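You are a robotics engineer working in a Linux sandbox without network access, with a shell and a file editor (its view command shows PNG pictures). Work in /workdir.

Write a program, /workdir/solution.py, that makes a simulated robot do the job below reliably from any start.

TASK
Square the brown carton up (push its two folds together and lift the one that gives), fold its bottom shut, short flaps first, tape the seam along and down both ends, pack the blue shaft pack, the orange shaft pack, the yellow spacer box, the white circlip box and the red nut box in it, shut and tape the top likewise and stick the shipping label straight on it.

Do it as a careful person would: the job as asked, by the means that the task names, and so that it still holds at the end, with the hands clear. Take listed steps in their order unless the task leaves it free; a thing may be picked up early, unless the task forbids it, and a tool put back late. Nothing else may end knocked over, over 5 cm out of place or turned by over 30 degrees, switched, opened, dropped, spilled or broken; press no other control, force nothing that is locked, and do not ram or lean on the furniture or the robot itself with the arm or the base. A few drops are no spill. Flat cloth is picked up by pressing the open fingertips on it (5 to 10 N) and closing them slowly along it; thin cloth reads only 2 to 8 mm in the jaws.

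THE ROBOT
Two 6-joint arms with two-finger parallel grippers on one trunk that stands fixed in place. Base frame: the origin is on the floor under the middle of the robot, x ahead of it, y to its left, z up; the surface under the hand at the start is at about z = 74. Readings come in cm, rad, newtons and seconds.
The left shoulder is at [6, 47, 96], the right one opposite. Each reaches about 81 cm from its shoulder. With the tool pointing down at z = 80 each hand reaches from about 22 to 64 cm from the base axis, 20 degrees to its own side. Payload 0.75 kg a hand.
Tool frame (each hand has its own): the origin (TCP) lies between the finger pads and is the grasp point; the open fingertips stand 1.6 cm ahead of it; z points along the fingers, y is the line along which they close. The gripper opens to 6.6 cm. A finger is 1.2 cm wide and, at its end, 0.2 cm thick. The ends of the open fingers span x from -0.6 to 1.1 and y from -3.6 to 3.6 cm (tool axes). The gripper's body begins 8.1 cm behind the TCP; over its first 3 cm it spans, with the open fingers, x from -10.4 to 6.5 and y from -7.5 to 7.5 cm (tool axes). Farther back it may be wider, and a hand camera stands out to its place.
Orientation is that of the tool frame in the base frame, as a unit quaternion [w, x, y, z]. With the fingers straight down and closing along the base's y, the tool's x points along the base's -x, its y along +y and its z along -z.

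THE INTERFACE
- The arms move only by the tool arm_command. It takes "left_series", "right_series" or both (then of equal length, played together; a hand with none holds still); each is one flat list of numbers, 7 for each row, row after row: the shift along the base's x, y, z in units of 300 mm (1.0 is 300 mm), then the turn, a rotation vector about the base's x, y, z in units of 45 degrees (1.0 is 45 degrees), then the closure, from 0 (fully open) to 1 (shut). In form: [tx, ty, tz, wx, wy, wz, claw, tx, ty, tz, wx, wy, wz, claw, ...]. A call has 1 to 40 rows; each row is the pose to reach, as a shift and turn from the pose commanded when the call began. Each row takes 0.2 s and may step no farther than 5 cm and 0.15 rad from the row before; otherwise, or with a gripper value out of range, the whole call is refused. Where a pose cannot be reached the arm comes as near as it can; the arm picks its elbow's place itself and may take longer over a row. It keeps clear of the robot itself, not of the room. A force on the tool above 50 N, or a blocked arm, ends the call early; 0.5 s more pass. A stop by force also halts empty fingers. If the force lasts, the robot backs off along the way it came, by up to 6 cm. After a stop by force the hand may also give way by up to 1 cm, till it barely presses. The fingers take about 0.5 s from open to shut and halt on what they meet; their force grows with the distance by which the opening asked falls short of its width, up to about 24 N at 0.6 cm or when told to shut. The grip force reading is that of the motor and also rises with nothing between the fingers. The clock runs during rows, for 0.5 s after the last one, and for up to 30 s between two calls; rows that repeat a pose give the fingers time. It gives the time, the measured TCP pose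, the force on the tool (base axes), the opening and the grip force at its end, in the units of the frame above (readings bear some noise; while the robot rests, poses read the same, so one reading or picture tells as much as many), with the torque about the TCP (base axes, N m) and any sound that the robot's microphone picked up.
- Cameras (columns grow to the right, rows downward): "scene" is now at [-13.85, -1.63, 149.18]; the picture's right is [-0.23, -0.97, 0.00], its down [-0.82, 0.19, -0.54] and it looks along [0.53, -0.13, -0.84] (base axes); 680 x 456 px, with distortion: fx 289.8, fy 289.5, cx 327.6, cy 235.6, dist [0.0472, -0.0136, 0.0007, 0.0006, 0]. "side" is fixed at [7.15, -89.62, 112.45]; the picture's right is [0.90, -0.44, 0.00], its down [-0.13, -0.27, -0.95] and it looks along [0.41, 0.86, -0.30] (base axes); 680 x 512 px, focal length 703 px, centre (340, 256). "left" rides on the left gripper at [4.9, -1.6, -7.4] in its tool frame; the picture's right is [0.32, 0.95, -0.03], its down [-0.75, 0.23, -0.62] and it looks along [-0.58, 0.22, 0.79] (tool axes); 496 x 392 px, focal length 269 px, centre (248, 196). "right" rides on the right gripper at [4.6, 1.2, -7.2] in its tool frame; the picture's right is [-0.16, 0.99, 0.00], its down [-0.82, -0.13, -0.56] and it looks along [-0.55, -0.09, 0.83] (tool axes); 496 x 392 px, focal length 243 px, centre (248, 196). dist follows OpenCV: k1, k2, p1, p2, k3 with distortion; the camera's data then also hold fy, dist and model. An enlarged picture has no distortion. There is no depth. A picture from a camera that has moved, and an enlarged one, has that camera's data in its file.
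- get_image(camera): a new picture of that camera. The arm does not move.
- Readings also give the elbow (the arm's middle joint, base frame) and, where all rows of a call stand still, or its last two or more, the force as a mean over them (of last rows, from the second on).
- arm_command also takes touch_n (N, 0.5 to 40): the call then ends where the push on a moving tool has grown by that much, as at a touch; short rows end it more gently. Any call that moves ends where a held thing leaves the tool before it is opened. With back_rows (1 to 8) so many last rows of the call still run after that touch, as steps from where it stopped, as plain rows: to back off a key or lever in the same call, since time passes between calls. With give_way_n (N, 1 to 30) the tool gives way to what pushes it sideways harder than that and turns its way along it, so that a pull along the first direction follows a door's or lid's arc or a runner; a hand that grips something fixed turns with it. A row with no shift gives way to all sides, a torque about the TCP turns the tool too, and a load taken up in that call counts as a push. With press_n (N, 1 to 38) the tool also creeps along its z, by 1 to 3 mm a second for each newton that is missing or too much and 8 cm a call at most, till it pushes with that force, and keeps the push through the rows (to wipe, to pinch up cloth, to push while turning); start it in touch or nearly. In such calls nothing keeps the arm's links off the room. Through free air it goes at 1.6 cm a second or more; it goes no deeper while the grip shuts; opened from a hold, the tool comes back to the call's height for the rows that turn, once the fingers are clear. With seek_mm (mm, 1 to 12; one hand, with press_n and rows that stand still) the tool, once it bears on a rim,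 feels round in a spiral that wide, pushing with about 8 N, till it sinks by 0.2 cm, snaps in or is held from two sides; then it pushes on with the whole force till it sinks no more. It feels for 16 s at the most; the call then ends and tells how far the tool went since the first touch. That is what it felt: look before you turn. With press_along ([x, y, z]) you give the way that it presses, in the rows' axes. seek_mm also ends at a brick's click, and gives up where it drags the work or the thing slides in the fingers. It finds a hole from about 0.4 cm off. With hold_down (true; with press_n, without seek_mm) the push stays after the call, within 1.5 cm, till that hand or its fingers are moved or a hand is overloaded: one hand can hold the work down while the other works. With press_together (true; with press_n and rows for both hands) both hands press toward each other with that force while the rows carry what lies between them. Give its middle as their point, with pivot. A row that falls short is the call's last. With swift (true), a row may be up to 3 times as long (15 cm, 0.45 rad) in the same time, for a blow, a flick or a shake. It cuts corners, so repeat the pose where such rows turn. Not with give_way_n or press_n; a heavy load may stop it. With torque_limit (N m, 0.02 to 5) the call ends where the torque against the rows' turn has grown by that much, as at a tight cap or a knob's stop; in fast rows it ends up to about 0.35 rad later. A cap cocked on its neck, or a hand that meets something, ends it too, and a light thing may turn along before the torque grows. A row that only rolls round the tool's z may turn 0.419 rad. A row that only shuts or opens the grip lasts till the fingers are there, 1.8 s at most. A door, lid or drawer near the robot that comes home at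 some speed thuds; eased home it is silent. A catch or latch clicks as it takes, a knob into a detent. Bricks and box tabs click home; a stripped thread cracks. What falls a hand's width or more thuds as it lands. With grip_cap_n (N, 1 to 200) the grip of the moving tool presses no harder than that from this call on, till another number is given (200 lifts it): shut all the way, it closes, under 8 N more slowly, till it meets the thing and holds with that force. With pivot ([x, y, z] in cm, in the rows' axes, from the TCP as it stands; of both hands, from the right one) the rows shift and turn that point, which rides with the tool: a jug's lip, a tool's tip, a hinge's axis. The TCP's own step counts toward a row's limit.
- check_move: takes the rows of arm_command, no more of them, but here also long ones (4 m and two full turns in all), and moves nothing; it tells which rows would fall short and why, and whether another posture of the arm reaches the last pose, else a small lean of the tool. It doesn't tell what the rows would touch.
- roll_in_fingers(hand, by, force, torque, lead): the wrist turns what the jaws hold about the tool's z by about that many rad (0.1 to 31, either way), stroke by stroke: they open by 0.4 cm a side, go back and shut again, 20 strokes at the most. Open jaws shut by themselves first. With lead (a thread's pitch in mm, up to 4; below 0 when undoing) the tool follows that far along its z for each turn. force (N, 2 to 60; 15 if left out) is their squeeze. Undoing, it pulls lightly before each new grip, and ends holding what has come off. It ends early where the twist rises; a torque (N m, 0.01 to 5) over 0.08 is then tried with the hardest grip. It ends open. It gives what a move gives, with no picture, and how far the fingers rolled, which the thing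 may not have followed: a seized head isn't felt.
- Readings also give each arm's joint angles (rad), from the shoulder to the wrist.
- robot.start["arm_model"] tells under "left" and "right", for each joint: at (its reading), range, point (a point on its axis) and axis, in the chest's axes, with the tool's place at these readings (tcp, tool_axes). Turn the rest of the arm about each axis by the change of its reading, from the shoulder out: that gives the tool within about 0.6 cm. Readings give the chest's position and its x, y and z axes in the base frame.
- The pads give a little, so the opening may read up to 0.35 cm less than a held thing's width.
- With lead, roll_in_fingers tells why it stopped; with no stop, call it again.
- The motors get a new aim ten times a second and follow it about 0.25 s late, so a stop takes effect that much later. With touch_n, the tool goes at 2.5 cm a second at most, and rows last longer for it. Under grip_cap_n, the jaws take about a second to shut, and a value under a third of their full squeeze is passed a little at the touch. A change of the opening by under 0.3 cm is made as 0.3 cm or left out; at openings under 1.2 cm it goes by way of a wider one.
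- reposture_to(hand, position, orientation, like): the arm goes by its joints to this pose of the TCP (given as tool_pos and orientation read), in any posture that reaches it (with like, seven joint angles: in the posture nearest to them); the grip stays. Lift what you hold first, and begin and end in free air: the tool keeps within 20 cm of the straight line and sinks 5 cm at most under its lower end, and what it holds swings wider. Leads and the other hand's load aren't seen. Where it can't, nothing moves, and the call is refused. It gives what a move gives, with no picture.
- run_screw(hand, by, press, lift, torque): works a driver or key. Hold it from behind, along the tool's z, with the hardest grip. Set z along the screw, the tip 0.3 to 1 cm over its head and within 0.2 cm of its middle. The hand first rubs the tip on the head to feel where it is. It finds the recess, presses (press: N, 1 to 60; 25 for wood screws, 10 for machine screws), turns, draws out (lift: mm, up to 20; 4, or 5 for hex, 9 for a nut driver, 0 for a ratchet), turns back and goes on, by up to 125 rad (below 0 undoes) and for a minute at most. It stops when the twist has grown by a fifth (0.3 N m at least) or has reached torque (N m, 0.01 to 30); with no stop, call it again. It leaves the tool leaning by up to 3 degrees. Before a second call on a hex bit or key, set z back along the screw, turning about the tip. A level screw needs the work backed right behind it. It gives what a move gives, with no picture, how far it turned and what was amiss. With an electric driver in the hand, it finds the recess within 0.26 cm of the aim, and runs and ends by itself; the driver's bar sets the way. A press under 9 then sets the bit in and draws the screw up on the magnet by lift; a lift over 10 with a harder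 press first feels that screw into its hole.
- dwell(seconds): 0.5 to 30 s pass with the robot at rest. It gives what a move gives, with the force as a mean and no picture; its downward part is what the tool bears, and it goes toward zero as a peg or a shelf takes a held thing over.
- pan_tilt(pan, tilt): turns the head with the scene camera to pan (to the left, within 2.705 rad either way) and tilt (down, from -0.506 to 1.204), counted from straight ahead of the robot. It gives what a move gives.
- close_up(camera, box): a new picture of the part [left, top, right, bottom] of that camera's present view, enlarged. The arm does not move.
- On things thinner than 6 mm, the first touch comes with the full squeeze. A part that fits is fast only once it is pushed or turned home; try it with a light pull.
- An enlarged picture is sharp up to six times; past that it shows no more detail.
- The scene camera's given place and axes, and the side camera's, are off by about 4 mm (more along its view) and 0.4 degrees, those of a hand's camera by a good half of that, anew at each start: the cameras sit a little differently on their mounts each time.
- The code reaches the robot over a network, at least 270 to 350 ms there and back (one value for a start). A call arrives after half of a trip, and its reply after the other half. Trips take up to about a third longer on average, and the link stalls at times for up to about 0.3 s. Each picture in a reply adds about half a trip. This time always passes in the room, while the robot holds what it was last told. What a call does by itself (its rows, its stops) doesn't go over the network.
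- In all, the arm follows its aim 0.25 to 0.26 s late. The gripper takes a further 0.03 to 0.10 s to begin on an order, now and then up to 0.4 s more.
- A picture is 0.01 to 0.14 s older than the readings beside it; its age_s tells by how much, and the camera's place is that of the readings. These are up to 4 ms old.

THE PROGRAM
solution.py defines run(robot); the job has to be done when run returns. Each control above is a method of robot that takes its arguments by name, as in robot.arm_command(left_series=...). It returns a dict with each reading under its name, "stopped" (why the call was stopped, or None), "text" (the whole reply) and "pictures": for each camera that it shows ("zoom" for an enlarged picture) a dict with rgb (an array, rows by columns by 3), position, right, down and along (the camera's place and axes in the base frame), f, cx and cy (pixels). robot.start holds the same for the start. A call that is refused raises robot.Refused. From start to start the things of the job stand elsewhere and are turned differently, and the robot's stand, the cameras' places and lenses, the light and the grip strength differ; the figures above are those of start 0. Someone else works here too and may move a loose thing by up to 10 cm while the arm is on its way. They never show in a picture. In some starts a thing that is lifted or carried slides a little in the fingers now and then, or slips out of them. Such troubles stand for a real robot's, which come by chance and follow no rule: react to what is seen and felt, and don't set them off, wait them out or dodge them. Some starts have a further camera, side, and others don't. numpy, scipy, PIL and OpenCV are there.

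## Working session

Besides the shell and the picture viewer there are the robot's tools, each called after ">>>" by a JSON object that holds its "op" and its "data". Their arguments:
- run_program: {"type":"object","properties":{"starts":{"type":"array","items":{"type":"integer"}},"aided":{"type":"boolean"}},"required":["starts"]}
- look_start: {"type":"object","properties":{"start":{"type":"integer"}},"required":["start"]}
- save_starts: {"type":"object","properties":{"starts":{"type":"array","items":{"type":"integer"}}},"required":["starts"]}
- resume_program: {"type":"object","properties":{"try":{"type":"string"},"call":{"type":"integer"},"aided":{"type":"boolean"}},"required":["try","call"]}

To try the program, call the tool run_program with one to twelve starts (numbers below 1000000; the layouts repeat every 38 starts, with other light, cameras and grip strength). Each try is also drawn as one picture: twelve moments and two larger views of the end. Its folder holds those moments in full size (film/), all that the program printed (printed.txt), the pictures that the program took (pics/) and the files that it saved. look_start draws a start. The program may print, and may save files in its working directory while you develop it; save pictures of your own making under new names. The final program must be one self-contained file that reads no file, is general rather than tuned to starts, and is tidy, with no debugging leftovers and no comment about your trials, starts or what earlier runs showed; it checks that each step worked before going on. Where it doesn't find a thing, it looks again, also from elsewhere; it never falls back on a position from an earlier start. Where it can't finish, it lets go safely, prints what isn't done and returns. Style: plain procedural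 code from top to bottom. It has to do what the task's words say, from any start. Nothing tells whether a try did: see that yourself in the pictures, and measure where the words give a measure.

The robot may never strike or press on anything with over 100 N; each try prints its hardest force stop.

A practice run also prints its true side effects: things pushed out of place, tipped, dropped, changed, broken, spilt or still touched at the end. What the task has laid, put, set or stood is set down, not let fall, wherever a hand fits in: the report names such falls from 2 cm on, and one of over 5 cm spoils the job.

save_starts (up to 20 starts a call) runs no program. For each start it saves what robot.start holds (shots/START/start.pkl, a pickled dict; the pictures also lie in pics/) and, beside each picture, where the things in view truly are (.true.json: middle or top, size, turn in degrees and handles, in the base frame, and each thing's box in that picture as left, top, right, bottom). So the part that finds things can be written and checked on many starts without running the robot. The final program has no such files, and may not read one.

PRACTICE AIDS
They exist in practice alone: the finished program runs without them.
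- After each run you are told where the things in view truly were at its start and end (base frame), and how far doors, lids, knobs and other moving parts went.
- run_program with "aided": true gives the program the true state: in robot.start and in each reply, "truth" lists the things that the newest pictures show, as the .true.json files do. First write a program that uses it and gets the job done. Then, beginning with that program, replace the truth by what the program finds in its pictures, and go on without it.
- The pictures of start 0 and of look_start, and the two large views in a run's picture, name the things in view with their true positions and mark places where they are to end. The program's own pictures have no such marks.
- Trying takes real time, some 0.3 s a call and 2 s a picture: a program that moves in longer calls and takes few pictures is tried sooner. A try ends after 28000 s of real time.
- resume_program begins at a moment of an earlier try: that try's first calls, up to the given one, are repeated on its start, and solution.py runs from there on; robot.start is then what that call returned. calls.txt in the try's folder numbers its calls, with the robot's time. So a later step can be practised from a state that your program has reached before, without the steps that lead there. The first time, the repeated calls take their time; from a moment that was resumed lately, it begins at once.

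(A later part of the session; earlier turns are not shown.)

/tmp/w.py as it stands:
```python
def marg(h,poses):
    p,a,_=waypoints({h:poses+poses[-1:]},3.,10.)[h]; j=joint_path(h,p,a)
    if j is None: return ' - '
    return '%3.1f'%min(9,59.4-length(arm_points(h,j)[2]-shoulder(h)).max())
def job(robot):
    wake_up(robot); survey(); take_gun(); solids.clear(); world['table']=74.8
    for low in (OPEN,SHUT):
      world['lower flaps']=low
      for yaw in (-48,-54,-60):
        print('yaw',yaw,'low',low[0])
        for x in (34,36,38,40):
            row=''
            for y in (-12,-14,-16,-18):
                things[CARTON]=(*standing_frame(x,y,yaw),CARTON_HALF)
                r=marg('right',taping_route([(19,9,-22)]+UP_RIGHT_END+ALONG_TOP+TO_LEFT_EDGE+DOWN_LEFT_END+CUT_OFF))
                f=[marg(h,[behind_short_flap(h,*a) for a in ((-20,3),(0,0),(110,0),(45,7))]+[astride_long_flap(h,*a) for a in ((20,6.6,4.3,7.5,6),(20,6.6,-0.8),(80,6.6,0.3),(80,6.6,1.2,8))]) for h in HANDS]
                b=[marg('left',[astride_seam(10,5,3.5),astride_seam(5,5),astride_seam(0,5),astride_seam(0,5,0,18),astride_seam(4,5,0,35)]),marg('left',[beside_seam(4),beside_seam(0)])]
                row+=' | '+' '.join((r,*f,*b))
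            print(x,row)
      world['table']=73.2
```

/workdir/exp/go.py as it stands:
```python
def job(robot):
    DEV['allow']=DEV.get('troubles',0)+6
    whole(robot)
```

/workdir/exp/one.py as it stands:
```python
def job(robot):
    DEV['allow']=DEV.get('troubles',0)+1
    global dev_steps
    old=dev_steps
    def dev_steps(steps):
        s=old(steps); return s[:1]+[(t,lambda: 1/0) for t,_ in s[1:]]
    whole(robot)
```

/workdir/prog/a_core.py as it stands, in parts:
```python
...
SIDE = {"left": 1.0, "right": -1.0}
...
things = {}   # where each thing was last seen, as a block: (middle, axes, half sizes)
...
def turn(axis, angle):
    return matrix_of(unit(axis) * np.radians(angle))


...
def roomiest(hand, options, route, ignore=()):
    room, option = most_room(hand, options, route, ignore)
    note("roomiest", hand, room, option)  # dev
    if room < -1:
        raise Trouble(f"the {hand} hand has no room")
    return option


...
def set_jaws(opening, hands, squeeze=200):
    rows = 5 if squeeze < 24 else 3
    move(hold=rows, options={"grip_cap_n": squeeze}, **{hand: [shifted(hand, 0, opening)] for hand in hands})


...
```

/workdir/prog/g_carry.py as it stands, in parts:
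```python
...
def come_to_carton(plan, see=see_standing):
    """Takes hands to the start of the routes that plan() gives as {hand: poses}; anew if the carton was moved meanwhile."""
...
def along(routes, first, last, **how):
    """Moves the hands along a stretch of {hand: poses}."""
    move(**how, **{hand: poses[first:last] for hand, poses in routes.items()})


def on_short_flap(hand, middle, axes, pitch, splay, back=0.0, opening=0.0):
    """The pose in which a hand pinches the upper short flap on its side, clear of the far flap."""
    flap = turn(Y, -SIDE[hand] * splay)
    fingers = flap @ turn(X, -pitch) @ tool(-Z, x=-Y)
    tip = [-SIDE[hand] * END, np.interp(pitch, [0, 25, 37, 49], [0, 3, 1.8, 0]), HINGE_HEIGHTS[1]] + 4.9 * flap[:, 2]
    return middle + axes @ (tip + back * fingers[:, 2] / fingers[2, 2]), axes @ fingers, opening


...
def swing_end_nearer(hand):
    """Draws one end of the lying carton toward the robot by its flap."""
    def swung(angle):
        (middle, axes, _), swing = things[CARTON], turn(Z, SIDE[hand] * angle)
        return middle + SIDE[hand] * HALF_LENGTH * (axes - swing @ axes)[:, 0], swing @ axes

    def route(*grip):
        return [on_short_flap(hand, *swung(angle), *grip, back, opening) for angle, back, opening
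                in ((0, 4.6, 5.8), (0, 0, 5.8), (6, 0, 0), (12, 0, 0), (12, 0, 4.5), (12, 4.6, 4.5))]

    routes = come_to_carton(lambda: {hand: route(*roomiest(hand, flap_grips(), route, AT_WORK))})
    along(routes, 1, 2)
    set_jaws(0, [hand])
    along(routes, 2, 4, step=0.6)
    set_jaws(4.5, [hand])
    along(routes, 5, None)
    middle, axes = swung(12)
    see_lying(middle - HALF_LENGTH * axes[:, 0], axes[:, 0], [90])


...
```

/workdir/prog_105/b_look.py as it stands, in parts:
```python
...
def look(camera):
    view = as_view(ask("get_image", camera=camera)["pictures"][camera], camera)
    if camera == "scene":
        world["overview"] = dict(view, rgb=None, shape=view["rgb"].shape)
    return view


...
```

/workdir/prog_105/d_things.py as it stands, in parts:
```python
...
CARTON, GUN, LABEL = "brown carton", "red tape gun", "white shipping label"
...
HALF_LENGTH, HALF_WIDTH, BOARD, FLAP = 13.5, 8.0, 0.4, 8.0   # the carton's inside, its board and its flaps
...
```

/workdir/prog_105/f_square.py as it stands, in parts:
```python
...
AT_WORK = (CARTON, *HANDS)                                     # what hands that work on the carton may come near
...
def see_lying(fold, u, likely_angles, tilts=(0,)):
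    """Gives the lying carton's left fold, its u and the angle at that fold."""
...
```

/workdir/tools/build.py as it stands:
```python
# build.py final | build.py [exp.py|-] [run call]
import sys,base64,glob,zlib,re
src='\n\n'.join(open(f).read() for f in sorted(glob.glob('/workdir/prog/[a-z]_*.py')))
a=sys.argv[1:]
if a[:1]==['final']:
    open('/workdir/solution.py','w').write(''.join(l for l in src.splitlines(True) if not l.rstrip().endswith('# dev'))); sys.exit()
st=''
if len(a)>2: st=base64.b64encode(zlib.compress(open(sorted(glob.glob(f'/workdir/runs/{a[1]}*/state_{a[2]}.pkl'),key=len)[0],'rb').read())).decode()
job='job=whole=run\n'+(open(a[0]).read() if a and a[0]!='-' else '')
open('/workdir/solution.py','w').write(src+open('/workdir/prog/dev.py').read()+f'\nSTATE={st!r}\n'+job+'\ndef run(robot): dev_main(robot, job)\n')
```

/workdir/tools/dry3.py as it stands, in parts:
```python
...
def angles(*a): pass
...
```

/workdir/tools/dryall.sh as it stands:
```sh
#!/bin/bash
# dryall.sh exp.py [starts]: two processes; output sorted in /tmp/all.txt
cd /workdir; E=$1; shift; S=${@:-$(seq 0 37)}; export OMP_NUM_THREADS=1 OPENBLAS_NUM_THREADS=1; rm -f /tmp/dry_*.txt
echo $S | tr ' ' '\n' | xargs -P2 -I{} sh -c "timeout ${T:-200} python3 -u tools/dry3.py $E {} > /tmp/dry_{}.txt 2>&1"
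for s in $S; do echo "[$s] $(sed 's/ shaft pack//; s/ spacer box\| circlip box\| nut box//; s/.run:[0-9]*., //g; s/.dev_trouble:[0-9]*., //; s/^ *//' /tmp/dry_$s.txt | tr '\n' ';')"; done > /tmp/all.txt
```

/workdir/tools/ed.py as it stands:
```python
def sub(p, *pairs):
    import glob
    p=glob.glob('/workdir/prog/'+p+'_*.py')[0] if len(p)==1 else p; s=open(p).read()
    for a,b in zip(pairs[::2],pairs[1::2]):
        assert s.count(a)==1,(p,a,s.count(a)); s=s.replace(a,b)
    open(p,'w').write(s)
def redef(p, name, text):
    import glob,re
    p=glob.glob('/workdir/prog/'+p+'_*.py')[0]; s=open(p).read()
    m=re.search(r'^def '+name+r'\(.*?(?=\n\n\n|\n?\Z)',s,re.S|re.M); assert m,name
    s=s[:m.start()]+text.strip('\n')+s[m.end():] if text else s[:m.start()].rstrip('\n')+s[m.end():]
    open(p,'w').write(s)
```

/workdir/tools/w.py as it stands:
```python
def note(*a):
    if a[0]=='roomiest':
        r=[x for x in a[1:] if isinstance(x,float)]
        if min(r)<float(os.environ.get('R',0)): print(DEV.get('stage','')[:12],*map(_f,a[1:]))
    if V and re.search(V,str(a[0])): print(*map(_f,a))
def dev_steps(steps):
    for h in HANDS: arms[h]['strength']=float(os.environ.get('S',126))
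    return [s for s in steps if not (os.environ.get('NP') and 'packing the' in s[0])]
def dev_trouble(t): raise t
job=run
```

View /workdir/v/a.png

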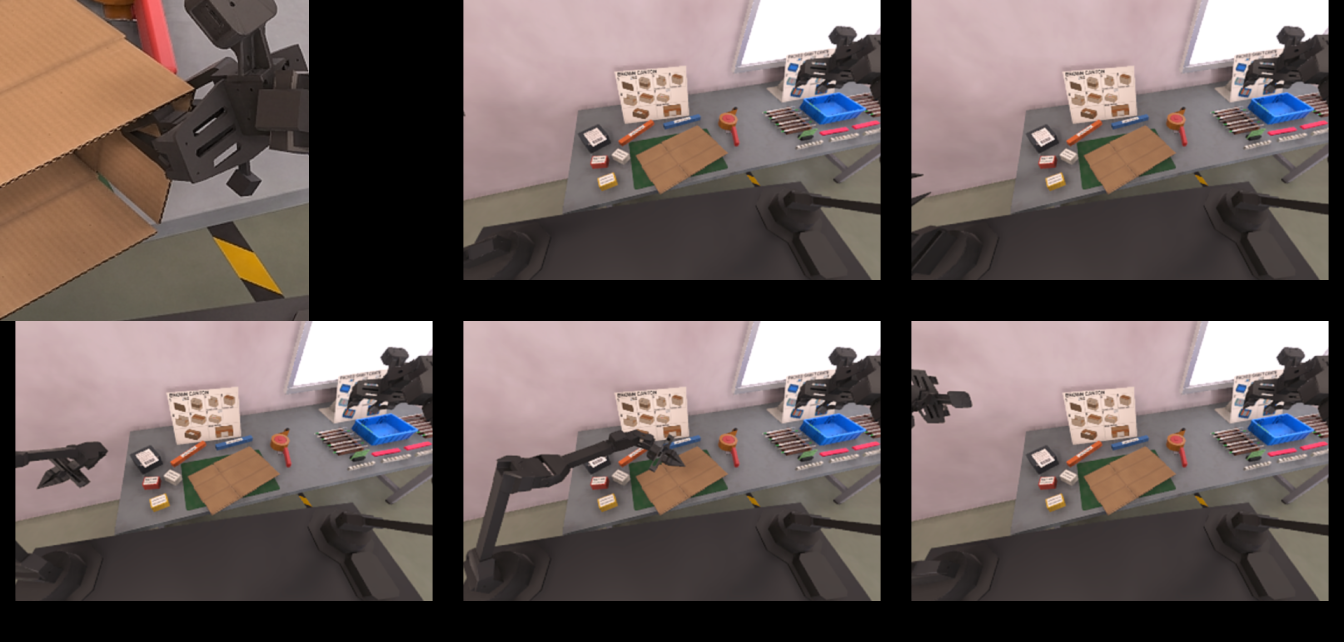

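```bash
cd /workdir && python3 - <<'E'
exec(open('/workdir/tools/ed.py').read())
sub('g','''    """Draws one end of the lying carton toward the robot by its flap."""''','''    """Draws one end of the lying carton toward the robot by its flap. This is pinched low, or the fingers would catch the flap above."""''',
'''(axes - swing @ axes)[:, 0], swing @ axes''','''(axes - swing @ axes)[:, 0] - 2.5 * Z, swing @ axes''',
'''    set_jaws(4.5, [hand])
''','''    set_jaws(4.5, [hand])
    look("scene"); angles("swung")  # dev
''')
E
python3 tools/build.py exp/one.py 105_start25 213
```

```text
(no output)
```

>>> {"op": "resume_program", "data": {"try": "105_start25", "call": 213, "aided": true}}

```text
start 25: the program ran to its end; ended at 538 s after 32 calls; force stops 0; side effects: none; picture: runs/107_start25/film.png
truly, at the start (base frame, cm): brown carton middle [41.4, -7.2, 75.1], turned -65.0 degrees; blue shaft pack middle [70.2, -19.3, 76.2], turned 103.0 degrees; brown carton inside top [37.4, -9.1, 83.3], turned -65.0 degrees; orange shaft pack middle [64.6, 9.0, 76.2], turned 129.0 degrees; yellow spacer box middle [33.1, 22.7, 76.8], turned -73.0 degrees; white circlip box middle [47.1, 17.5, 76.8], turned -128.0 degrees; red nut box middle [45.2, 27.7, 76.8], turned -94.0 degrees; shipping label middle [58.1, 30.2, 82.3], turned -57.0 degrees; brown carton left bottom flap middle [31.2, -5.9, 75.8], turned to 0.0 degrees (shut 90.0, open 0.0); brown carton front bottom flap middle [33.1, -11.0, 75.1], turned to 0.0 degrees (shut 90.0, open 0.0); brown carton left wall middle [39.1, -2.2, 75.8], turned to 2.0 degrees (shut 90.0, open 0.0); brown carton left top flap middle [47.0, 1.5, 75.8], turned to 0.0 degrees (shut 90.0, open 0.0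); brown carton front top flap middle [49.7, -3.4, 75.1], turned to 0.0 degrees (shut 90.0, open 0.0); brown carton back bottom flap middle [39.9, -25.5, 76.1], turned to 0.0 degrees (shut 90.0, open 0.0); brown carton back wall middle [48.2, -21.7, 76.1], turned to 178.0 degrees (shut 90.0, open 0.0); brown carton back top flap middle [56.4, -17.9, 76.1], turned to 0.0 degrees (shut 90.0, open 0.0)
truly, at the end (base frame, cm): brown carton middle [34.9, -17.9, 75.1], turned -64.0 degrees; blue shaft pack middle [70.2, -19.3, 76.2], turned 103.0 degrees; brown carton inside top [30.9, -19.9, 83.3], turned -64.0 degrees; orange shaft pack middle [64.6, 9.0, 76.2], turned 129.0 degrees; yellow spacer box middle [33.1, 22.7, 76.8], turned -73.0 degrees; white circlip box middle [27.6, 32.2, 76.8], turned 90.0 degrees; red nut box middle [45.2, 27.7, 76.8], turned -94.0 degrees; shipping label middle [58.1, 30.2, 82.3], turned -57.0 degrees; brown carton right bottom flap middle [33.2, -34.3, 83.3], turned to -0.7 degrees (shut 90.0, open 0.0); brown carton right wall middle [41.0, -30.4, 83.3], turned to 88.4 degrees (shut 90.0, open 0.0); brown carton back bottom flap middle [26.9, -22.3, 91.5], turned to 0.0 degrees (shut 90.0, open 0.0); brown carton back wall middle [35.1, -18.3, 91.5], turned to 91.6 degrees (shut 90.0, open 0.0)
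truly, parts that move: brown carton left bottom flap turns from 90 (shut) to 0 (open) degrees: 0 at the start, 0 to 1.3 on the way, 1.3 at the end; brown carton front bottom flap turns from 90 (shut) to 0 (open) degrees: 0 at the start, 0 to 0.4 on the way, 0.4 at the end; brown carton left wall turns from 90 (shut) to 0 (open) degrees: 2 at the start, 2 to 2 on the way, 2 at the end; brown carton left top flap turns from 90 (shut) to 0 (open) degrees: 0 at the start, 0 to 0 on the way, 0 at the end; brown carton front top flap turns from 90 (shut) to 0 (open) degrees: 0 at the start, 0 to 0.4 on the way, 0.4 at the end; brown carton back bottom flap turns from 90 (shut) to 0 (open) degrees: 0 at the start, 0 to 0 on the way, 0 at the end; brown carton back wall turns from 90 (shut) to 0 (open) degrees: 178 at the start, 89.6 to 178 on the way, 91.6 at the end; brown carton back top flap turns from 90 (shut) to 0 (open) degrees: 0 at the start, 0 to 0 on the way, 0 at the end
Trouble in standing it on its top: the right hand has no room.
```

```bash
cd /workdir && cut -c1-220 runs/107_start25/log.txt
```

```text
213 SWING right
213 roomiest right 1.83 (43 10)
215 carton fit [ 37.83  -3.19 -58.61  90.93  -0.18] 0.98 0.98
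215  carton (44.40 -14.70 75.10) -59.00 0  {}
220 swung carton (39.00 -16.20 75.10) -60.00 0  {}
222 carton fit [ 32.72  -4.49 -60.26  90.07  -0.34] 1.00 0.96
222  carton (39.00 -16.20 75.10) -60.00 0  {}
222 SWING right
222 roomiest right -0.03 (49 16)
224 carton fit [ 32.7   -4.49 -60.25  90.08  -0.36] 1.00 0.98
224  carton (39.00 -16.20 75.10) -60.00 0  {}
229 swung carton (34.90 -17.90 75.10) -64.00 0  {backwall:91.6 rightwall:88.4}
231 carton fit [ 29.3   -5.82 -63.79  88.77  -0.04] 1.00 0.89
231  carton (34.90 -17.90 75.10) -64.00 0  {backwall:91.6 rightwall:88.4}
231 SWING right
231 roomiest right -99.00 (25 10)
231 TROUBLE the right hand has no room (stand_up:1541 swing_end_nearer:1524 come_to_carton:1446 <lambda>:1524 roomiest:476)
231 CKPT trouble t 510.30 cpu 2.72
238 ! (right hand out of reach, approached as far as the arm can: row 12 (row 12: the arm can't take that pose from this posture; short by 2.8 cm and 0.122 rad))
245 SWING right
245 roomiest right -99.00 (25 10)
245 TROUBLE the right hand has no room (stand_up:1541 swing_end_nearer:1524 come_to_carton:1446 <lambda>:1524 roomiest:476)
245 CKPT trouble t 537.60 cpu 3.08
245 CRASH Trouble the right hand has no room (job:2743 run:2634 dev_trouble:2728 run:2630 stand_up:1541 swing_end_nearer:1524 come_to_carton:1446 <lambda>:1524 roomiest:476)
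245 CKPT end t 537.60 cpu 3.08
```

```bash
cd /workdir && python3 - <<'E'
exec(open('/workdir/tools/ed.py').read())
redef('g','swing_end_nearer','''def swing_end_nearer(hand):
    """Turns one end of the lying carton toward the robot by its flap. This is pinched low, or the fingers would catch the flap above."""
    def swung(angle):
        (middle, axes, _), swing = things[CARTON], turn(Z, SIDE[hand] * angle)
        return middle + 5 * SIDE[hand] * (axes - swing @ axes)[:, 0] - 2.5 * Z, swing @ axes

    def route(pitch):
        return [on_short_flap(hand, *swung(angle), pitch, 0, back, opening) for angle, back, opening
                in ((0, 4.6, 5.8), (0, 0, 5.8), (7, 0, 0), (14, 0, 0), (14, 0, 4.5), (14, 4.6, 4.5))]

    routes = come_to_carton(lambda: {hand: route(*roomiest(hand, zip((25, 31, 19, 37, 43, 49)), route, AT_WORK))})
    along(routes, 1, 2)
    set_jaws(0, [hand])
    along(routes, 2, 4, step=0.6, swing=3)
    set_jaws(4.5, [hand])
    look("scene"); angles("swung")  # dev
    along(routes, 5, None)
    middle, axes = swung(14)
    see_lying(middle - HALF_LENGTH * axes[:, 0], axes[:, 0], [90])
''')
E
python3 tools/build.py exp/one.py 105_start25 213
```

```text
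(no output)
```

>>> {"op": "resume_program", "data": {"try": "105_start25", "call": 213, "aided": true}}

```text
start 25: the program ran to its end; ended at 521 s after 21 calls; force stops 0; side effects: none; picture: runs/108_start25/film.png
truly, at the start (base frame, cm): brown carton middle [41.4, -7.2, 75.1], turned -65.0 degrees; blue shaft pack middle [70.2, -19.3, 76.2], turned 103.0 degrees; brown carton inside top [37.4, -9.1, 83.3], turned -65.0 degrees; orange shaft pack middle [64.6, 9.0, 76.2], turned 129.0 degrees; yellow spacer box middle [33.1, 22.7, 76.8], turned -73.0 degrees; white circlip box middle [47.1, 17.5, 76.8], turned -128.0 degrees; red nut box middle [45.2, 27.7, 76.8], turned -94.0 degrees; shipping label middle [58.1, 30.2, 82.3], turned -57.0 degrees; brown carton left bottom flap middle [31.2, -5.9, 75.8], turned to 0.0 degrees (shut 90.0, open 0.0); brown carton front bottom flap middle [33.1, -11.0, 75.1], turned to 0.0 degrees (shut 90.0, open 0.0); brown carton left wall middle [39.1, -2.2, 75.8], turned to 2.0 degrees (shut 90.0, open 0.0); brown carton left top flap middle [47.0, 1.5, 75.8], turned to 0.0 degrees (shut 90.0, open 0.0); brown carton front top flap middle [49.7, -3.4, 75.1], turned to 0.0 degrees (shut 90.0, open 0.0); brown carton back bottom flap middle [39.9, -25.5, 76.1], turned to 0.0 degrees (shut 90.0, open 0.0); brown carton back wall middle [48.2, -21.7, 76.1], turned to 178.0 degrees (shut 90.0, open 0.0); brown carton back top flap middle [56.4, -17.9, 76.1], turned to 0.0 degrees (shut 90.0, open 0.0)
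truly, at the end (base frame, cm): brown carton middle [26.7, 0.6, 87.9], turned -89.0 degrees; blue shaft pack middle [70.2, -19.3, 76.2], turned 103.0 degrees; brown carton inside top [34.9, 0.7, 92.5], turned -89.0 degrees; orange shaft pack middle [64.6, 9.0, 76.2], turned 129.0 degrees; yellow spacer box middle [33.1, 22.7, 76.8], turned -73.0 degrees; white circlip box middle [27.6, 32.2, 76.8], turned 90.0 degrees; red nut box middle [45.2, 27.7, 76.8], turned -94.0 degrees; shipping label middle [58.1, 30.2, 82.3], turned -57.0 degrees; brown carton left bottom flap middle [34.7, 14.4, 96.8], turned to -3.2 degrees (shut 90.0, open 0.0); brown carton right bottom flap middle [35.0, -13.2, 96.8], turned to -0.9 degrees (shut 90.0, open 0.0); brown carton left wall middle [34.8, 14.2, 88.0], turned to 89.0 degrees (shut 90.0, open 0.0); brown carton right wall middle [35.1, -13.2, 88.0], turned to 89.0 degrees (shut 90.0, open 0.0); brown carton front bottom flap middle [26.6, 0.6, 97.1], turned to 0.2 degrees (shut 90.0, open 0.0); brown carton back bottom flap middle [43.0, 0.5, 97.3], turned to -0.2 degrees (shut 90.0, open 0.0); brown carton back wall middle [43.1, 0.5, 88.1], turned to 91.0 degrees (shut 90.0, open 0.0); brown carton left top flap middle [34.9, 14.2, 79.3], turned to 0.0 degrees (shut 90.0, open 0.0)
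truly, parts that move: brown carton left bottom flap turns from 90 (shut) to 0 (open) degrees: 0 at the start, -16.9 to 0 on the way, -3.2 at the end; brown carton front bottom flap turns from 90 (shut) to 0 (open) degrees: 0 at the start, 0 to 0.2 on the way, 0.2 at the end; brown carton left wall turns from 90 (shut) to 0 (open) degrees: 2 at the start, 2 to 90.1 on the way, 89 at the end; brown carton left top flap turns from 90 (shut) to 0 (open) degrees: 0 at the start, 0 to 0 on the way, 0 at the end; brown carton front top flap turns from 90 (shut) to 0 (open) degrees: 0 at the start, 0 to 0.4 on the way, 0.4 at the end; brown carton back bottom flap turns from 90 (shut) to 0 (open) degrees: 0 at the start, -0.2 to 0 on the way, -0.2 at the end; brown carton back wall turns from 90 (shut) to 0 (open) degrees: 178 at the start, 89.6 to 178 on the way, 91 at the end; brown carton back top flap turns from 90 (shut) to 0 (open) degrees: 0 at the start, 0 to 0 on the way, 0 at the end
```

```bash
cd /workdir && cut -c1-220 runs/108_start25/log.txt
```

```text
213 SWING right
213 roomiest right 1.70 (37)
215 carton fit [ 37.83  -3.19 -58.62  90.93  -0.19] 0.98 0.97
215  carton (44.40 -14.70 75.10) -59.00 0  {}
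220 swung carton (43.20 -15.20 75.10) -72.00 0  {}
222 carton fit [ 39.54  -2.33 -72.33  89.52  -0.28] 0.92 0.90
222  carton (43.20 -15.20 75.10) -72.00 0  {}
222 roomiest left 1.68 (43 16)
222 roomiest right 1.66 (37 10)
225 carton fit [ 39.56  -2.3  -72.41  89.42  -0.24] 0.91 0.71
225  carton (43.20 -15.20 75.10) -72.00 0  {}
227 pinch l p [30.25 -3.71 84.26] dp [ 0.13  0.06 -0.1 ] dR [-0.2 -0.1 -0.1] F [-2.   9.5  2.2] w 0.25
227 pinch r p [ 39.1  -31.86  85.24] dp [ 0.1   0.15 -0.02] dR [ 0.1 -0.2  0.1] F [-5.2  1.   5. ] w 0.25
229 carried l p [35.82 14.92 98.94] dp [-0.08 -0.13 -0.13] dR [0.2 0.1 0.3] F [-12.6   6.4  -2.8] w 0.25
229 carried r p [ 36.64 -14.49  99.21] dp [-0.16  0.06  0.02] dR [-0.3  0.1 -0.2] F [-12.6  -6.7  -3.3] w 0.25
230  carton (26.30 -0.20 89.40) -90.00 91  {leftB:-13.2 rightB:-10.1}
234 carton fit [ 35.44   0.57 -89.23  89.02   0.    -0.56   2.25  -2.48] 0.97 0.90
234  carton (26.70 0.60 87.90) -89.00 89  {leftB:-3.2}
234 CKPT laying the tape gun ready t 520.70 cpu 3.24
234 CRASH ZeroDivisionError division by zero (job:2743 run:2630 <lambda>:2742)
234 CKPT end t 520.70 cpu 3.24
```

```bash
cd /workdir && NP=1 T=150 tools/dryall.sh tools/w.py 17 18 22 25; grep -v ' ok ' /tmp/all.txt | cut -c1-400; python3 tools/build.py exp/go.py; cp -r prog prog_109
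```

```text
(no output)
```

>>> {"op": "run_program", "data": {"starts": [4,11,44,50,54,17,18,22,24,27,29,30], "aided": true}}

```text
start 4: the program ran to its end; ended at 1681 s after 737 calls; force stops 0; side effects: none; picture: runs/109_start4/film.png
truly, at the start (base frame, cm): brown carton middle [48.6, -19.8, 75.4], turned -90.0 degrees; blue shaft pack middle [65.5, -36.8, 76.4], turned 90.0 degrees; brown carton inside top [44.1, -19.8, 83.5], turned -90.0 degrees; orange shaft pack middle [64.5, -9.1, 76.4], turned 99.0 degrees; yellow spacer box middle [41.3, 10.6, 76.9], turned 6.0 degrees; white circlip box middle [47.6, 3.0, 76.9], turned 9.0 degrees; red nut box middle [32.8, 11.8, 76.9], turned -74.0 degrees; shipping label middle [61.3, 13.5, 82.5], turned -108.0 degrees; brown carton left bottom flap middle [39.9, -14.3, 76.0], turned to 0.0 degrees (shut 90.0, open 0.0); brown carton front bottom flap middle [39.5, -19.8, 75.4], turned to 0.0 degrees (shut 90.0, open 0.0); brown carton left wall middle [48.6, -14.3, 76.0], turned to 2.0 degrees (shut 90.0, open 0.0); label feeder middle [63.8, 12.7, 78.7], turned -108.0 degrees; brown carton back bottom flap middle [39.4, -35.8, 76.3], turned to 0.0 degrees (shut 90.0, open 0.0); brown carton left top flap middle [57.4, -14.4, 76.0], turned to 0.0 degrees (shut 90.0, open 0.0); brown carton back wall middle [48.5, -35.8, 76.3], turned to 178.0 degrees (shut 90.0, open 0.0); brown carton right bottom flap middle [39.7, -41.3, 75.6], turned to -0.0 degrees (shut 90.0, open 0.0)
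truly, at the end (base frame, cm): brown carton middle [44.8, -11.4, 80.4], turned -52.0 degrees; blue shaft pack middle [41.2, -14.1, 77.3], turned 131.0 degrees; brown carton inside top [38.3, -16.4, 76.0], turned -52.0 degrees; orange shaft pack middle [36.2, -18.0, 77.3], turned 127.0 degrees; yellow spacer box middle [33.5, -10.0, 80.6], turned -52.0 degrees; white circlip box middle [38.6, -16.9, 80.6], turned -52.0 degrees; red nut box middle [44.3, -23.2, 79.8], turned 130.0 degrees; shipping label middle [41.4, -14.3, 85.7], turned -141.0 degrees
truly, parts that move: brown carton left bottom flap turns from 90 (shut) to 0 (open) degrees: 0 at the start, -15.7 to 104.6 on the way, 89.7 at the end; brown carton front bottom flap turns from 90 (shut) to 0 (open) degrees: 0 at the start, 0 to 90.3 on the way, 90 at the end; brown carton left wall turns from 90 (shut) to 0 (open) degrees: 2 at the start, 2 to 99.5 on the way, 89.4 at the end; brown carton back bottom flap turns from 90 (shut) to 0 (open) degrees: 0 at the start, 0 to 90.3 on the way, 90 at the end; brown carton left top flap turns from 90 (shut) to 0 (open) degrees: 0 at the start, -14.7 to 105.7 on the way, 89.9 at the end; brown carton back wall turns from 90 (shut) to 0 (open) degrees: 178 at the start, 45 to 178 on the way, 90.6 at the end; brown carton right bottom flap turns from 90 (shut) to 0 (open) degrees: -0 at the start, -10 to 111.6 on the way, 89.7 at the end; brown carton front top flap turns from 90 (shut) to 0 (open) degrees: 0 at the start, -8.6 to 90.3 on the way, 90.2 at the end

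start 11: the program ran to its end; ended at 506 s after 258 calls; force stops 0; side effects: none; picture: runs/109_start11/film.png
truly, at the start (base frame, cm): brown carton middle [38.9, -7.7, 74.3], turned -100.0 degrees; blue shaft pack middle [60.5, -25.2, 75.3], turned -102.0 degrees; brown carton inside top [34.5, -6.9, 82.5], turned -100.0 degrees; orange shaft pack middle [56.6, -3.4, 75.3], turned -100.0 degrees; yellow spacer box middle [35.9, 28.7, 75.8], turned 153.0 degrees; white circlip box middle [49.7, 10.0, 75.9], turned -41.0 degrees; red nut box middle [65.8, 12.0, 75.8], turned -27.0 degrees; shipping label middle [54.2, 23.1, 81.5], turned -100.0 degrees; brown carton back bottom flap middle [27.1, -21.8, 75.3], turned to 0.0 degrees (shut 90.0, open 0.0); brown carton back wall middle [36.1, -23.4, 75.3], turned to 178.0 degrees (shut 90.0, open 0.0); brown carton front bottom flap middle [29.9, -6.1, 74.3], turned to 0.0 degrees (shut 90.0, open 0.0); brown carton left bottom flap middle [31.2, -0.7, 75.0], turned to 0.0 degrees (shut 90.0, open 0.0); brown carton left wall middle [39.9, -2.2, 75.0], turned to 2.0 degrees (shut 90.0, open 0.0); brown carton back top flap middle [45.1, -25.0, 75.3], turned to 0.0 degrees (shut 90.0, open 0.0); brown carton front top flap middle [47.9, -9.3, 74.3], turned to 0.0 degrees (shut 90.0, open 0.0); brown carton left top flap middle [48.5, -3.8, 75.0], turned to 0.0 degrees (shut 90.0, open 0.0)
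truly, at the end (base frame, cm): brown carton middle [39.1, -8.1, 74.3], turned -101.0 degrees; blue shaft pack middle [60.5, -25.2, 75.3], turned -102.0 degrees; brown carton inside top [34.8, -7.3, 82.5], turned -101.0 degrees; orange shaft pack middle [56.8, -3.8, 75.3], turned -101.0 degrees; yellow spacer box middle [35.9, 28.7, 75.8], turned 153.0 degrees; white circlip box middle [29.4, 22.2, 75.8], turned 60.0 degrees; red nut box middle [65.9, 12.1, 75.8], turned -27.0 degrees; shipping label middle [54.2, 23.2, 81.5], turned -100.0 degrees; red tape gun middle [34.4, -51.6, 76.8], turned 8.0 degrees
truly, parts that move: brown carton back bottom flap turns from 90 (shut) to 0 (open) degrees: 0 at the start, 0 to 0 on the way, 0 at the end; brown carton back wall turns from 90 (shut) to 0 (open) degrees: 178 at the start, 178 to 178 on the way, 178 at the end; brown carton front bottom flap turns from 90 (shut) to 0 (open) degrees: 0 at the start, 0 to 0 on the way, 0 at the end; brown carton left bottom flap turns from 90 (shut) to 0 (open) degrees: 0 at the start, 0 to 0 on the way, 0 at the end; brown carton left wall turns from 90 (shut) to 0 (open) degrees: 2 at the start, 2 to 2 on the way, 2 at the end; brown carton back top flap turns from 90 (shut) to 0 (open) degrees: 0 at the start, 0 to 0 on the way, 0 at the end; brown carton front top flap turns from 90 (shut) to 0 (open) degrees: 0 at the start, 0 to 0 on the way, 0 at the end; brown carton left top flap turns from 90 (shut) to 0 (open) degrees: 0 at the start, 0 to 0 on the way, 0 at the end
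Trouble in making room: stopped in row 7 (left hand): the held thing left the tool; the commanded pose is now the measured one.
Trouble in making room: the fingers do not get round the red nut box.
Trouble in making room: the fingers do not get round the red nut box.
Trouble in making room: the fingers do not get round the red nut box.
Trouble in making room: the fingers do not get round the red nut box.
Not done: making room, squaring the carton up, standing it on its top, laying the tape gun ready, bringing the carton to the taping place, shutting and taping its bottom, bringing it to the packing place, turning it over, spreading its flaps, packing the blue shaft pack, packing the orange shaft pack, packing the yellow spacer box, packing the white circlip box, packing the red nut box, bringing it back to the taping place, shutting and taping its top, putting the tape gun back, sticking the label on.

start 44: the program ran to its end; ended at 1789 s after 774 calls; force stops 0; side effects: none; picture: runs/109_start44/film.png
truly, at the start (base frame, cm): brown carton middle [35.9, -2.7, 74.3], turned -94.0 degrees; blue shaft pack middle [57.8, -25.1, 75.3], turned -98.0 degrees; brown carton inside top [31.5, -2.4, 82.5], turned -94.0 degrees; orange shaft pack middle [67.7, 14.0, 75.3], turned 170.0 degrees; yellow spacer box middle [52.2, 26.2, 75.8], turned 72.0 degrees; white circlip box middle [33.4, 34.5, 75.8], turned -105.0 degrees; red nut box middle [48.3, 16.9, 75.8], turned -128.0 degrees; shipping label middle [64.1, 26.7, 81.4], turned -105.0 degrees; brown carton front bottom flap middle [26.8, -2.1, 74.3], turned to 0.0 degrees (shut 90.0, open 0.0); brown carton left bottom flap middle [27.5, 3.4, 75.0], turned to 0.0 degrees (shut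 90.0, open 0.0); brown carton left wall middle [36.3, 2.8, 75.0], turned to 2.0 degrees (shut 90.0, open 0.0); brown carton back bottom flap middle [25.8, -18.1, 75.3], turned to 0.0 degrees (shut 90.0, open 0.0); brown carton back wall middle [34.9, -18.6, 75.3], turned to 178.0 degrees (shut 90.0, open 0.0); brown carton left top flap middle [45.0, 2.3, 75.0], turned to 0.0 degrees (shut 90.0, open 0.0); brown carton front top flap middle [45.0, -3.3, 74.3], turned to 0.0 degrees (shut 90.0, open 0.0); brown carton back top flap middle [44.0, -19.2, 75.3], turned to 0.0 degrees (shut 90.0, open 0.0)
truly, at the end (base frame, cm): brown carton middle [44.0, -12.1, 79.4], turned -52.0 degrees; blue shaft pack middle [39.7, -15.4, 76.3], turned -52.0 degrees; brown carton inside top [37.5, -17.1, 74.9], turned -52.0 degrees; orange shaft pack middle [35.2, -18.9, 76.3], turned 127.0 degrees; yellow spacer box middle [42.9, -24.3, 79.5], turned -53.0 degrees; white circlip box middle [32.4, -10.6, 79.5], turned 127.0 degrees; red nut box middle [37.7, -17.5, 79.5], turned -53.0 degrees; shipping label middle [40.7, -15.0, 84.6], turned -143.0 degrees; red tape gun middle [38.8, -47.9, 76.8], turned -12.0 degrees
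truly, parts that move: brown carton front bottom flap turns from 90 (shut) to 0 (open) degrees: 0 at the start, 0 to 90.3 on the way, 90 at the end; brown carton left bottom flap turns from 90 (shut) to 0 (open) degrees: 0 at the start, -16.2 to 105.6 on the way, 89.7 at the end; brown carton left wall turns from 90 (shut) to 0 (open) degrees: 2 at the start, 2 to 100 on the way, 89.8 at the end; brown carton back bottom flap turns from 90 (shut) to 0 (open) degrees: 0 at the start, 0 to 90.3 on the way, 90 at the end; brown carton back wall turns from 90 (shut) to 0 (open) degrees: 178 at the start, 45 to 178 on the way, 90.2 at the end; brown carton left top flap turns from 90 (shut) to 0 (open) degrees: 0 at the start, -15.9 to 102.7 on the way, 89.9 at the end; brown carton front top flap turns from 90 (shut) to 0 (open) degrees: 0 at the start, -9.7 to 90.3 on the way, 90.2 at the end; brown carton back top flap turns from 90 (shut) to 0 (open) degrees: 0 at the start, -9.6 to 90.3 on the way, 90.1 at the end
Trouble in packing the orange shaft pack: the orange shaft pack is not in the jaws.
Trouble in packing the yellow spacer box: the fingers do not get round the yellow spacer box.

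start 50: the program ran to its end; ended at 1693 s after 723 calls; force stops 0; side effects: none; picture: runs/109_start50/film.png
truly, at the start (base frame, cm): brown carton middle [41.9, -8.7, 74.7], turned -103.0 degrees; blue shaft pack middle [56.8, -33.9, 75.7], turned 77.0 degrees; brown carton inside top [37.5, -7.7, 82.9], turned -103.0 degrees; orange shaft pack middle [61.0, -3.9, 75.7], turned 74.0 degrees; yellow spacer box middle [48.1, 18.1, 76.2], turned -107.0 degrees; white circlip box middle [31.9, 14.9, 76.2], turned -102.0 degrees; red nut box middle [39.8, 29.0, 76.2], turned -145.0 degrees; shipping label middle [58.9, 21.2, 81.9], turned -103.0 degrees; brown carton back bottom flap middle [29.3, -22.2, 75.7], turned to 0.0 degrees (shut 90.0, open 0.0); brown carton back wall middle [38.2, -24.3, 75.7], turned to 178.0 degrees (shut 90.0, open 0.0); brown carton front bottom flap middle [33.0, -6.6, 74.7], turned to 0.0 degrees (shut 90.0, open 0.0); brown carton left bottom flap middle [34.6, -1.4, 75.4], turned to 0.0 degrees (shut 90.0, open 0.0); brown carton right bottom flap middle [28.4, -27.6, 75.0], turned to -0.0 degrees (shut 90.0, open 0.0); label feeder middle [61.4, 20.6, 78.1], turned -103.0 degrees; brown carton left wall middle [43.1, -3.4, 75.4], turned to 2.0 degrees (shut 90.0, open 0.0); brown carton back top flap middle [47.1, -26.4, 75.7], turned to 0.0 degrees (shut 90.0, open 0.0)
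truly, at the end (base frame, cm): brown carton middle [44.1, -11.5, 79.8], turned -52.0 degrees; blue shaft pack middle [39.7, -14.8, 76.7], turned -53.0 degrees; brown carton inside top [37.6, -16.5, 75.3], turned -52.0 degrees; orange shaft pack middle [35.2, -18.0, 76.7], turned 129.0 degrees; yellow spacer box middle [42.8, -23.0, 79.9], turned 128.0 degrees; white circlip box middle [32.3, -9.8, 79.9], turned -52.0 degrees; red nut box middle [37.4, -16.5, 79.9], turned -52.0 degrees; shipping label middle [40.1, -13.7, 85.0], turned -142.0 degrees; red tape gun middle [35.9, -50.3, 77.2], turned -59.0 degrees
truly, parts that move: brown carton back bottom flap turns from 90 (shut) to 0 (open) degrees: 0 at the start, 0 to 90.3 on the way, 90 at the end; brown carton back wall turns from 90 (shut) to 0 (open) degrees: 178 at the start, 45 to 178 on the way, 88 at the end; brown carton front bottom flap turns from 90 (shut) to 0 (open) degrees: 0 at the start, 0 to 90.3 on the way, 90 at the end; brown carton left bottom flap turns from 90 (shut) to 0 (open) degrees: 0 at the start, -14.4 to 102.8 on the way, 89.7 at the end; brown carton right bottom flap turns from 90 (shut) to 0 (open) degrees: -0 at the start, -14.1 to 107.2 on the way, 89.7 at the end; brown carton left wall turns from 90 (shut) to 0 (open) degrees: 2 at the start, 2 to 98.4 on the way, 92 at the end; brown carton back top flap turns from 90 (shut) to 0 (open) degrees: 0 at the start, -9.7 to 90.3 on the way, 90.1 at the end; brown carton front top flap turns from 90 (shut) to 0 (open) degrees: 0 at the start, -9.7 to 90.3 on the way, 90.2 at the end
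Trouble in making room: the fingers do not get round the yellow spacer box.

start 54: the program ran to its end; ended at 1537 s after 684 calls; force stops 0; side effects: none; picture: runs/109_start54/film.png
truly, at the start (base frame, cm): brown carton middle [39.2, -8.8, 74.1], turned -98.0 degrees; blue shaft pack middle [53.8, -28.6, 75.1], turned 76.0 degrees; brown carton inside top [34.8, -8.2, 82.2], turned -98.0 degrees; orange shaft pack middle [56.3, -2.3, 75.1], turned 97.0 degrees; yellow spacer box middle [40.4, 16.8, 75.7], turned -105.0 degrees; white circlip box middle [30.8, 16.8, 75.7], turned -12.0 degrees; red nut box middle [33.7, 31.6, 75.7], turned 114.0 degrees; shipping label middle [51.5, 27.3, 81.2], turned -106.0 degrees; brown carton back wall middle [37.1, -24.6, 75.0], turned to 178.0 degrees (shut 90.0, open 0.0); brown carton back bottom flap middle [28.0, -23.4, 75.0], turned to 0.0 degrees (shut 90.0, open 0.0); brown carton back top flap middle [46.1, -25.8, 75.0], turned to 0.0 degrees (shut 90.0, open 0.0); brown carton right wall middle [36.3, -30.1, 74.4], turned to 2.0 degrees (shut 90.0, open 0.0); brown carton front bottom flap middle [30.2, -7.5, 74.1], turned to 0.0 degrees (shut 90.0, open 0.0); brown carton front top flap middle [48.3, -10.0, 74.1], turned to 0.0 degrees (shut 90.0, open 0.0); brown carton left wall middle [40.0, -3.3, 74.7], turned to 2.0 degrees (shut 90.0, open 0.0); brown carton right bottom flap middle [27.7, -28.9, 74.4], turned to -0.0 degrees (shut 90.0, open 0.0)
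truly, at the end (base frame, cm): brown carton middle [42.8, -12.1, 79.1], turned -52.0 degrees; blue shaft pack middle [38.6, -15.3, 76.0], turned -52.0 degrees; brown carton inside top [36.4, -17.1, 74.7], turned -52.0 degrees; orange shaft pack middle [34.1, -18.8, 76.0], turned 128.0 degrees; yellow spacer box middle [41.8, -24.1, 79.4], turned -52.0 degrees; white circlip box middle [31.3, -10.5, 79.4], turned -52.0 degrees; red nut box middle [36.5, -17.4, 79.4], turned 127.0 degrees; shipping label middle [39.2, -14.5, 84.4], turned -141.0 degrees; red tape gun middle [35.5, -54.0, 76.6], turned 60.0 degrees
truly, parts that move: brown carton back wall turns from 90 (shut) to 0 (open) degrees: 178 at the start, 45 to 178 on the way, 89.4 at the end; brown carton back bottom flap turns from 90 (shut) to 0 (open) degrees: 0 at the start, 0 to 90.3 on the way, 90 at the end; brown carton back top flap turns from 90 (shut) to 0 (open) degrees: 0 at the start, -9.7 to 90.3 on the way, 90.1 at the end; brown carton right wall turns from 90 (shut) to 0 (open) degrees: 2 at the start, 2 to 135 on the way, 90.6 at the end; brown carton front bottom flap turns from 90 (shut) to 0 (open) degrees: 0 at the start, 0 to 90.3 on the way, 90 at the end; brown carton front top flap turns from 90 (shut) to 0 (open) degrees: 0 at the start, -9.7 to 90.3 on the way, 90.2 at the end; brown carton left wall turns from 90 (shut) to 0 (open) degrees: 2 at the start, 2 to 97.4 on the way, 90.6 at the end; brown carton right bottom flap turns from 90 (shut) to 0 (open) degrees: -0 at the start, -15.6 to 108.8 on the way, 89.7 at the end
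Trouble in making room: the yellow spacer box was moved.

start 17: the program ran to its end; ended at 1530 s after 733 calls; force stops 0; side effects: ct shafts orange on the floor; picture: runs/109_start17/film.png
truly, at the start (base frame, cm): brown carton middle [39.9, -7.1, 75.2], turned -85.0 degrees; blue shaft pack middle [64.0, -22.3, 76.3], turned 103.0 degrees; brown carton inside top [35.4, -7.5, 83.4], turned -85.0 degrees; orange shaft pack middle [62.1, 11.0, 76.3], turned -84.0 degrees; yellow spacer box middle [32.0, 18.1, 76.8], turned -3.0 degrees; white circlip box middle [37.8, 31.8, 76.8], turned 14.0 degrees; red nut box middle [44.1, 17.8, 76.8], turned -136.0 degrees; shipping label middle [49.2, 30.8, 82.4], turned -85.0 degrees; brown carton left bottom flap middle [30.6, -2.4, 75.9], turned to 0.0 degrees (shut 90.0, open 0.0); brown carton front bottom flap middle [30.8, -7.9, 75.2], turned to 0.0 degrees (shut 90.0, open 0.0); brown carton left wall middle [39.3, -1.6, 75.9], turned to 2.0 degrees (shut 90.0, open 0.0); brown carton back bottom flap middle [32.3, -23.9, 76.2], turned to 0.0 degrees (shut 90.0, open 0.0); label feeder middle [51.8, 31.0, 78.6], turned -85.0 degrees; brown carton back wall middle [41.4, -23.0, 76.2], turned to 178.0 degrees (shut 90.0, open 0.0); brown carton left top flap middle [48.1, -0.8, 75.9], turned to 0.0 degrees (shut 90.0, open 0.0); brown carton front top flap middle [49.0, -6.2, 75.2], turned to 0.0 degrees (shut 90.0, open 0.0)
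truly, at the end (base frame, cm): brown carton middle [43.9, -0.8, 80.3], turned -91.0 degrees; blue shaft pack middle [33.1, -0.6, 77.2], turned -92.0 degrees; brown carton inside top [35.7, -0.8, 75.8], turned -91.0 degrees; orange shaft pack middle [66.2, 81.1, 2.3], turned 75.0 degrees; yellow spacer box middle [27.9, 31.9, 76.8], turned 91.0 degrees; white circlip box middle [37.8, 31.8, 76.8], turned 14.0 degrees; red nut box middle [27.7, 22.8, 76.8], turned 90.0 degrees; shipping label middle [49.2, 30.8, 82.4], turned -85.0 degrees; red tape gun middle [47.7, -52.1, 77.8], turned -2.0 degrees
truly, parts that move: brown carton left bottom flap turns from 90 (shut) to 0 (open) degrees: 0 at the start, -16.3 to 105.7 on the way, 89.8 at the end; brown carton front bottom flap turns from 90 (shut) to 0 (open) degrees: 0 at the start, 0 to 90.3 on the way, 90.1 at the end; brown carton left wall turns from 90 (shut) to 0 (open) degrees: 2 at the start, 2 to 98.7 on the way, 92.2 at the end; brown carton back bottom flap turns from 90 (shut) to 0 (open) degrees: 0 at the start, 0 to 90.3 on the way, 90.1 at the end; brown carton back wall turns from 90 (shut) to 0 (open) degrees: 178 at the start, 45 to 178 on the way, 87.8 at the end; brown carton left top flap turns from 90 (shut) to 0 (open) degrees: 0 at the start, -15.4 to 0 on the way, -15.4 at the end; brown carton front top flap turns from 90 (shut) to 0 (open) degrees: 0 at the start, -9.6 to 0.4 on the way, -9.6 at the end; brown carton back top flap turns from 90 (shut) to 0 (open) degrees: 0 at the start, -9.7 to 2.3 on the way, -9.7 at the end
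Trouble in packing the orange shaft pack: the orange shaft pack is not to be found.
Trouble in packing the orange shaft pack: the orange shaft pack is not to be found.
Trouble in packing the orange shaft pack: the orange shaft pack is not to be found.
Trouble in packing the orange shaft pack: the orange shaft pack is not to be found.
Trouble in packing the orange shaft pack: the orange shaft pack is not to be found.
Not done: packing the orange shaft pack, packing the yellow spacer box, packing the white circlip box, packing the red nut box, bringing it back to the taping place, shutting and taping its top, putting the tape gun back, sticking the label on.

start 18: the program ran to its end; ended at 1846 s after 786 calls; force stops 0; side effects: none; picture: runs/109_start18/film.png
truly, at the start (base frame, cm): brown carton middle [45.3, -2.2, 75.3], turned -93.0 degrees; blue shaft pack middle [66.9, 10.7, 76.3], turned 87.0 degrees; brown carton inside top [40.9, -1.9, 83.5], turned -93.0 degrees; orange shaft pack middle [68.2, -20.2, 76.3], turned -88.0 degrees; yellow spacer box middle [34.4, 21.1, 76.7], turned 40.0 degrees; white circlip box middle [42.2, 34.1, 76.7], turned -139.0 degrees; red nut box middle [51.0, 41.7, 76.7], turned -150.0 degrees; shipping label middle [54.0, 30.7, 82.4], turned -102.0 degrees; brown carton front bottom flap middle [36.2, -1.7, 75.3], turned to 0.0 degrees (shut 90.0, open 0.0); brown carton back bottom flap middle [35.3, -17.6, 76.2], turned to 0.0 degrees (shut 90.0, open 0.0); brown carton left bottom flap middle [36.9, 3.8, 76.0], turned to 0.0 degrees (shut 90.0, open 0.0); brown carton back wall middle [44.4, -18.1, 76.2], turned to 178.0 degrees (shut 90.0, open 0.0); brown carton left wall middle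 [45.6, 3.3, 76.0], turned to 2.0 degrees (shut 90.0, open 0.0); brown carton right bottom flap middle [35.4, -23.2, 75.6], turned to -0.0 degrees (shut 90.0, open 0.0); brown carton right wall middle [44.1, -23.7, 75.6], turned to 2.0 degrees (shut 90.0, open 0.0); brown carton front top flap middle [54.4, -2.7, 75.3], turned to 0.0 degrees (shut 90.0, open 0.0)
truly, at the end (base frame, cm): brown carton middle [45.6, -11.4, 80.4], turned -52.0 degrees; blue shaft pack middle [41.7, -14.0, 77.2], turned 126.0 degrees; brown carton inside top [39.2, -16.5, 75.9], turned -52.0 degrees; orange shaft pack middle [36.9, -17.7, 77.2], turned -52.0 degrees; yellow spacer box middle [44.6, -23.3, 80.4], turned 129.0 degrees; white circlip box middle [34.2, -9.7, 80.4], turned 128.0 degrees; red nut box middle [39.5, -16.5, 80.4], turned -52.0 degrees; shipping label middle [42.0, -14.0, 85.6], turned -141.0 degrees
truly, parts that move: brown carton front bottom flap turns from 90 (shut) to 0 (open) degrees: 0 at the start, 0 to 90.3 on the way, 90 at the end; brown carton back bottom flap turns from 90 (shut) to 0 (open) degrees: 0 at the start, 0 to 90.3 on the way, 90 at the end; brown carton left bottom flap turns from 90 (shut) to 0 (open) degrees: 0 at the start, -13.9 to 103.9 on the way, 89.7 at the end; brown carton back wall turns from 90 (shut) to 0 (open) degrees: 178 at the start, 45 to 178 on the way, 88 at the end; brown carton left wall turns from 90 (shut) to 0 (open) degrees: 2 at the start, 2 to 109.2 on the way, 92 at the end; brown carton right bottom flap turns from 90 (shut) to 0 (open) degrees: -0 at the start, -10.3 to 109.5 on the way, 89.7 at the end; brown carton right wall turns from 90 (shut) to 0 (open) degrees: 2 at the start, 2 to 135 on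 the way, 92 at the end; brown carton front top flap turns from 90 (shut) to 0 (open) degrees: 0 at the start, -9.7 to 90.3 on the way, 90.2 at the end
Trouble in packing the blue shaft pack: stopped in row 27 (left hand): the held thing left the tool; the commanded pose is now the measured one.

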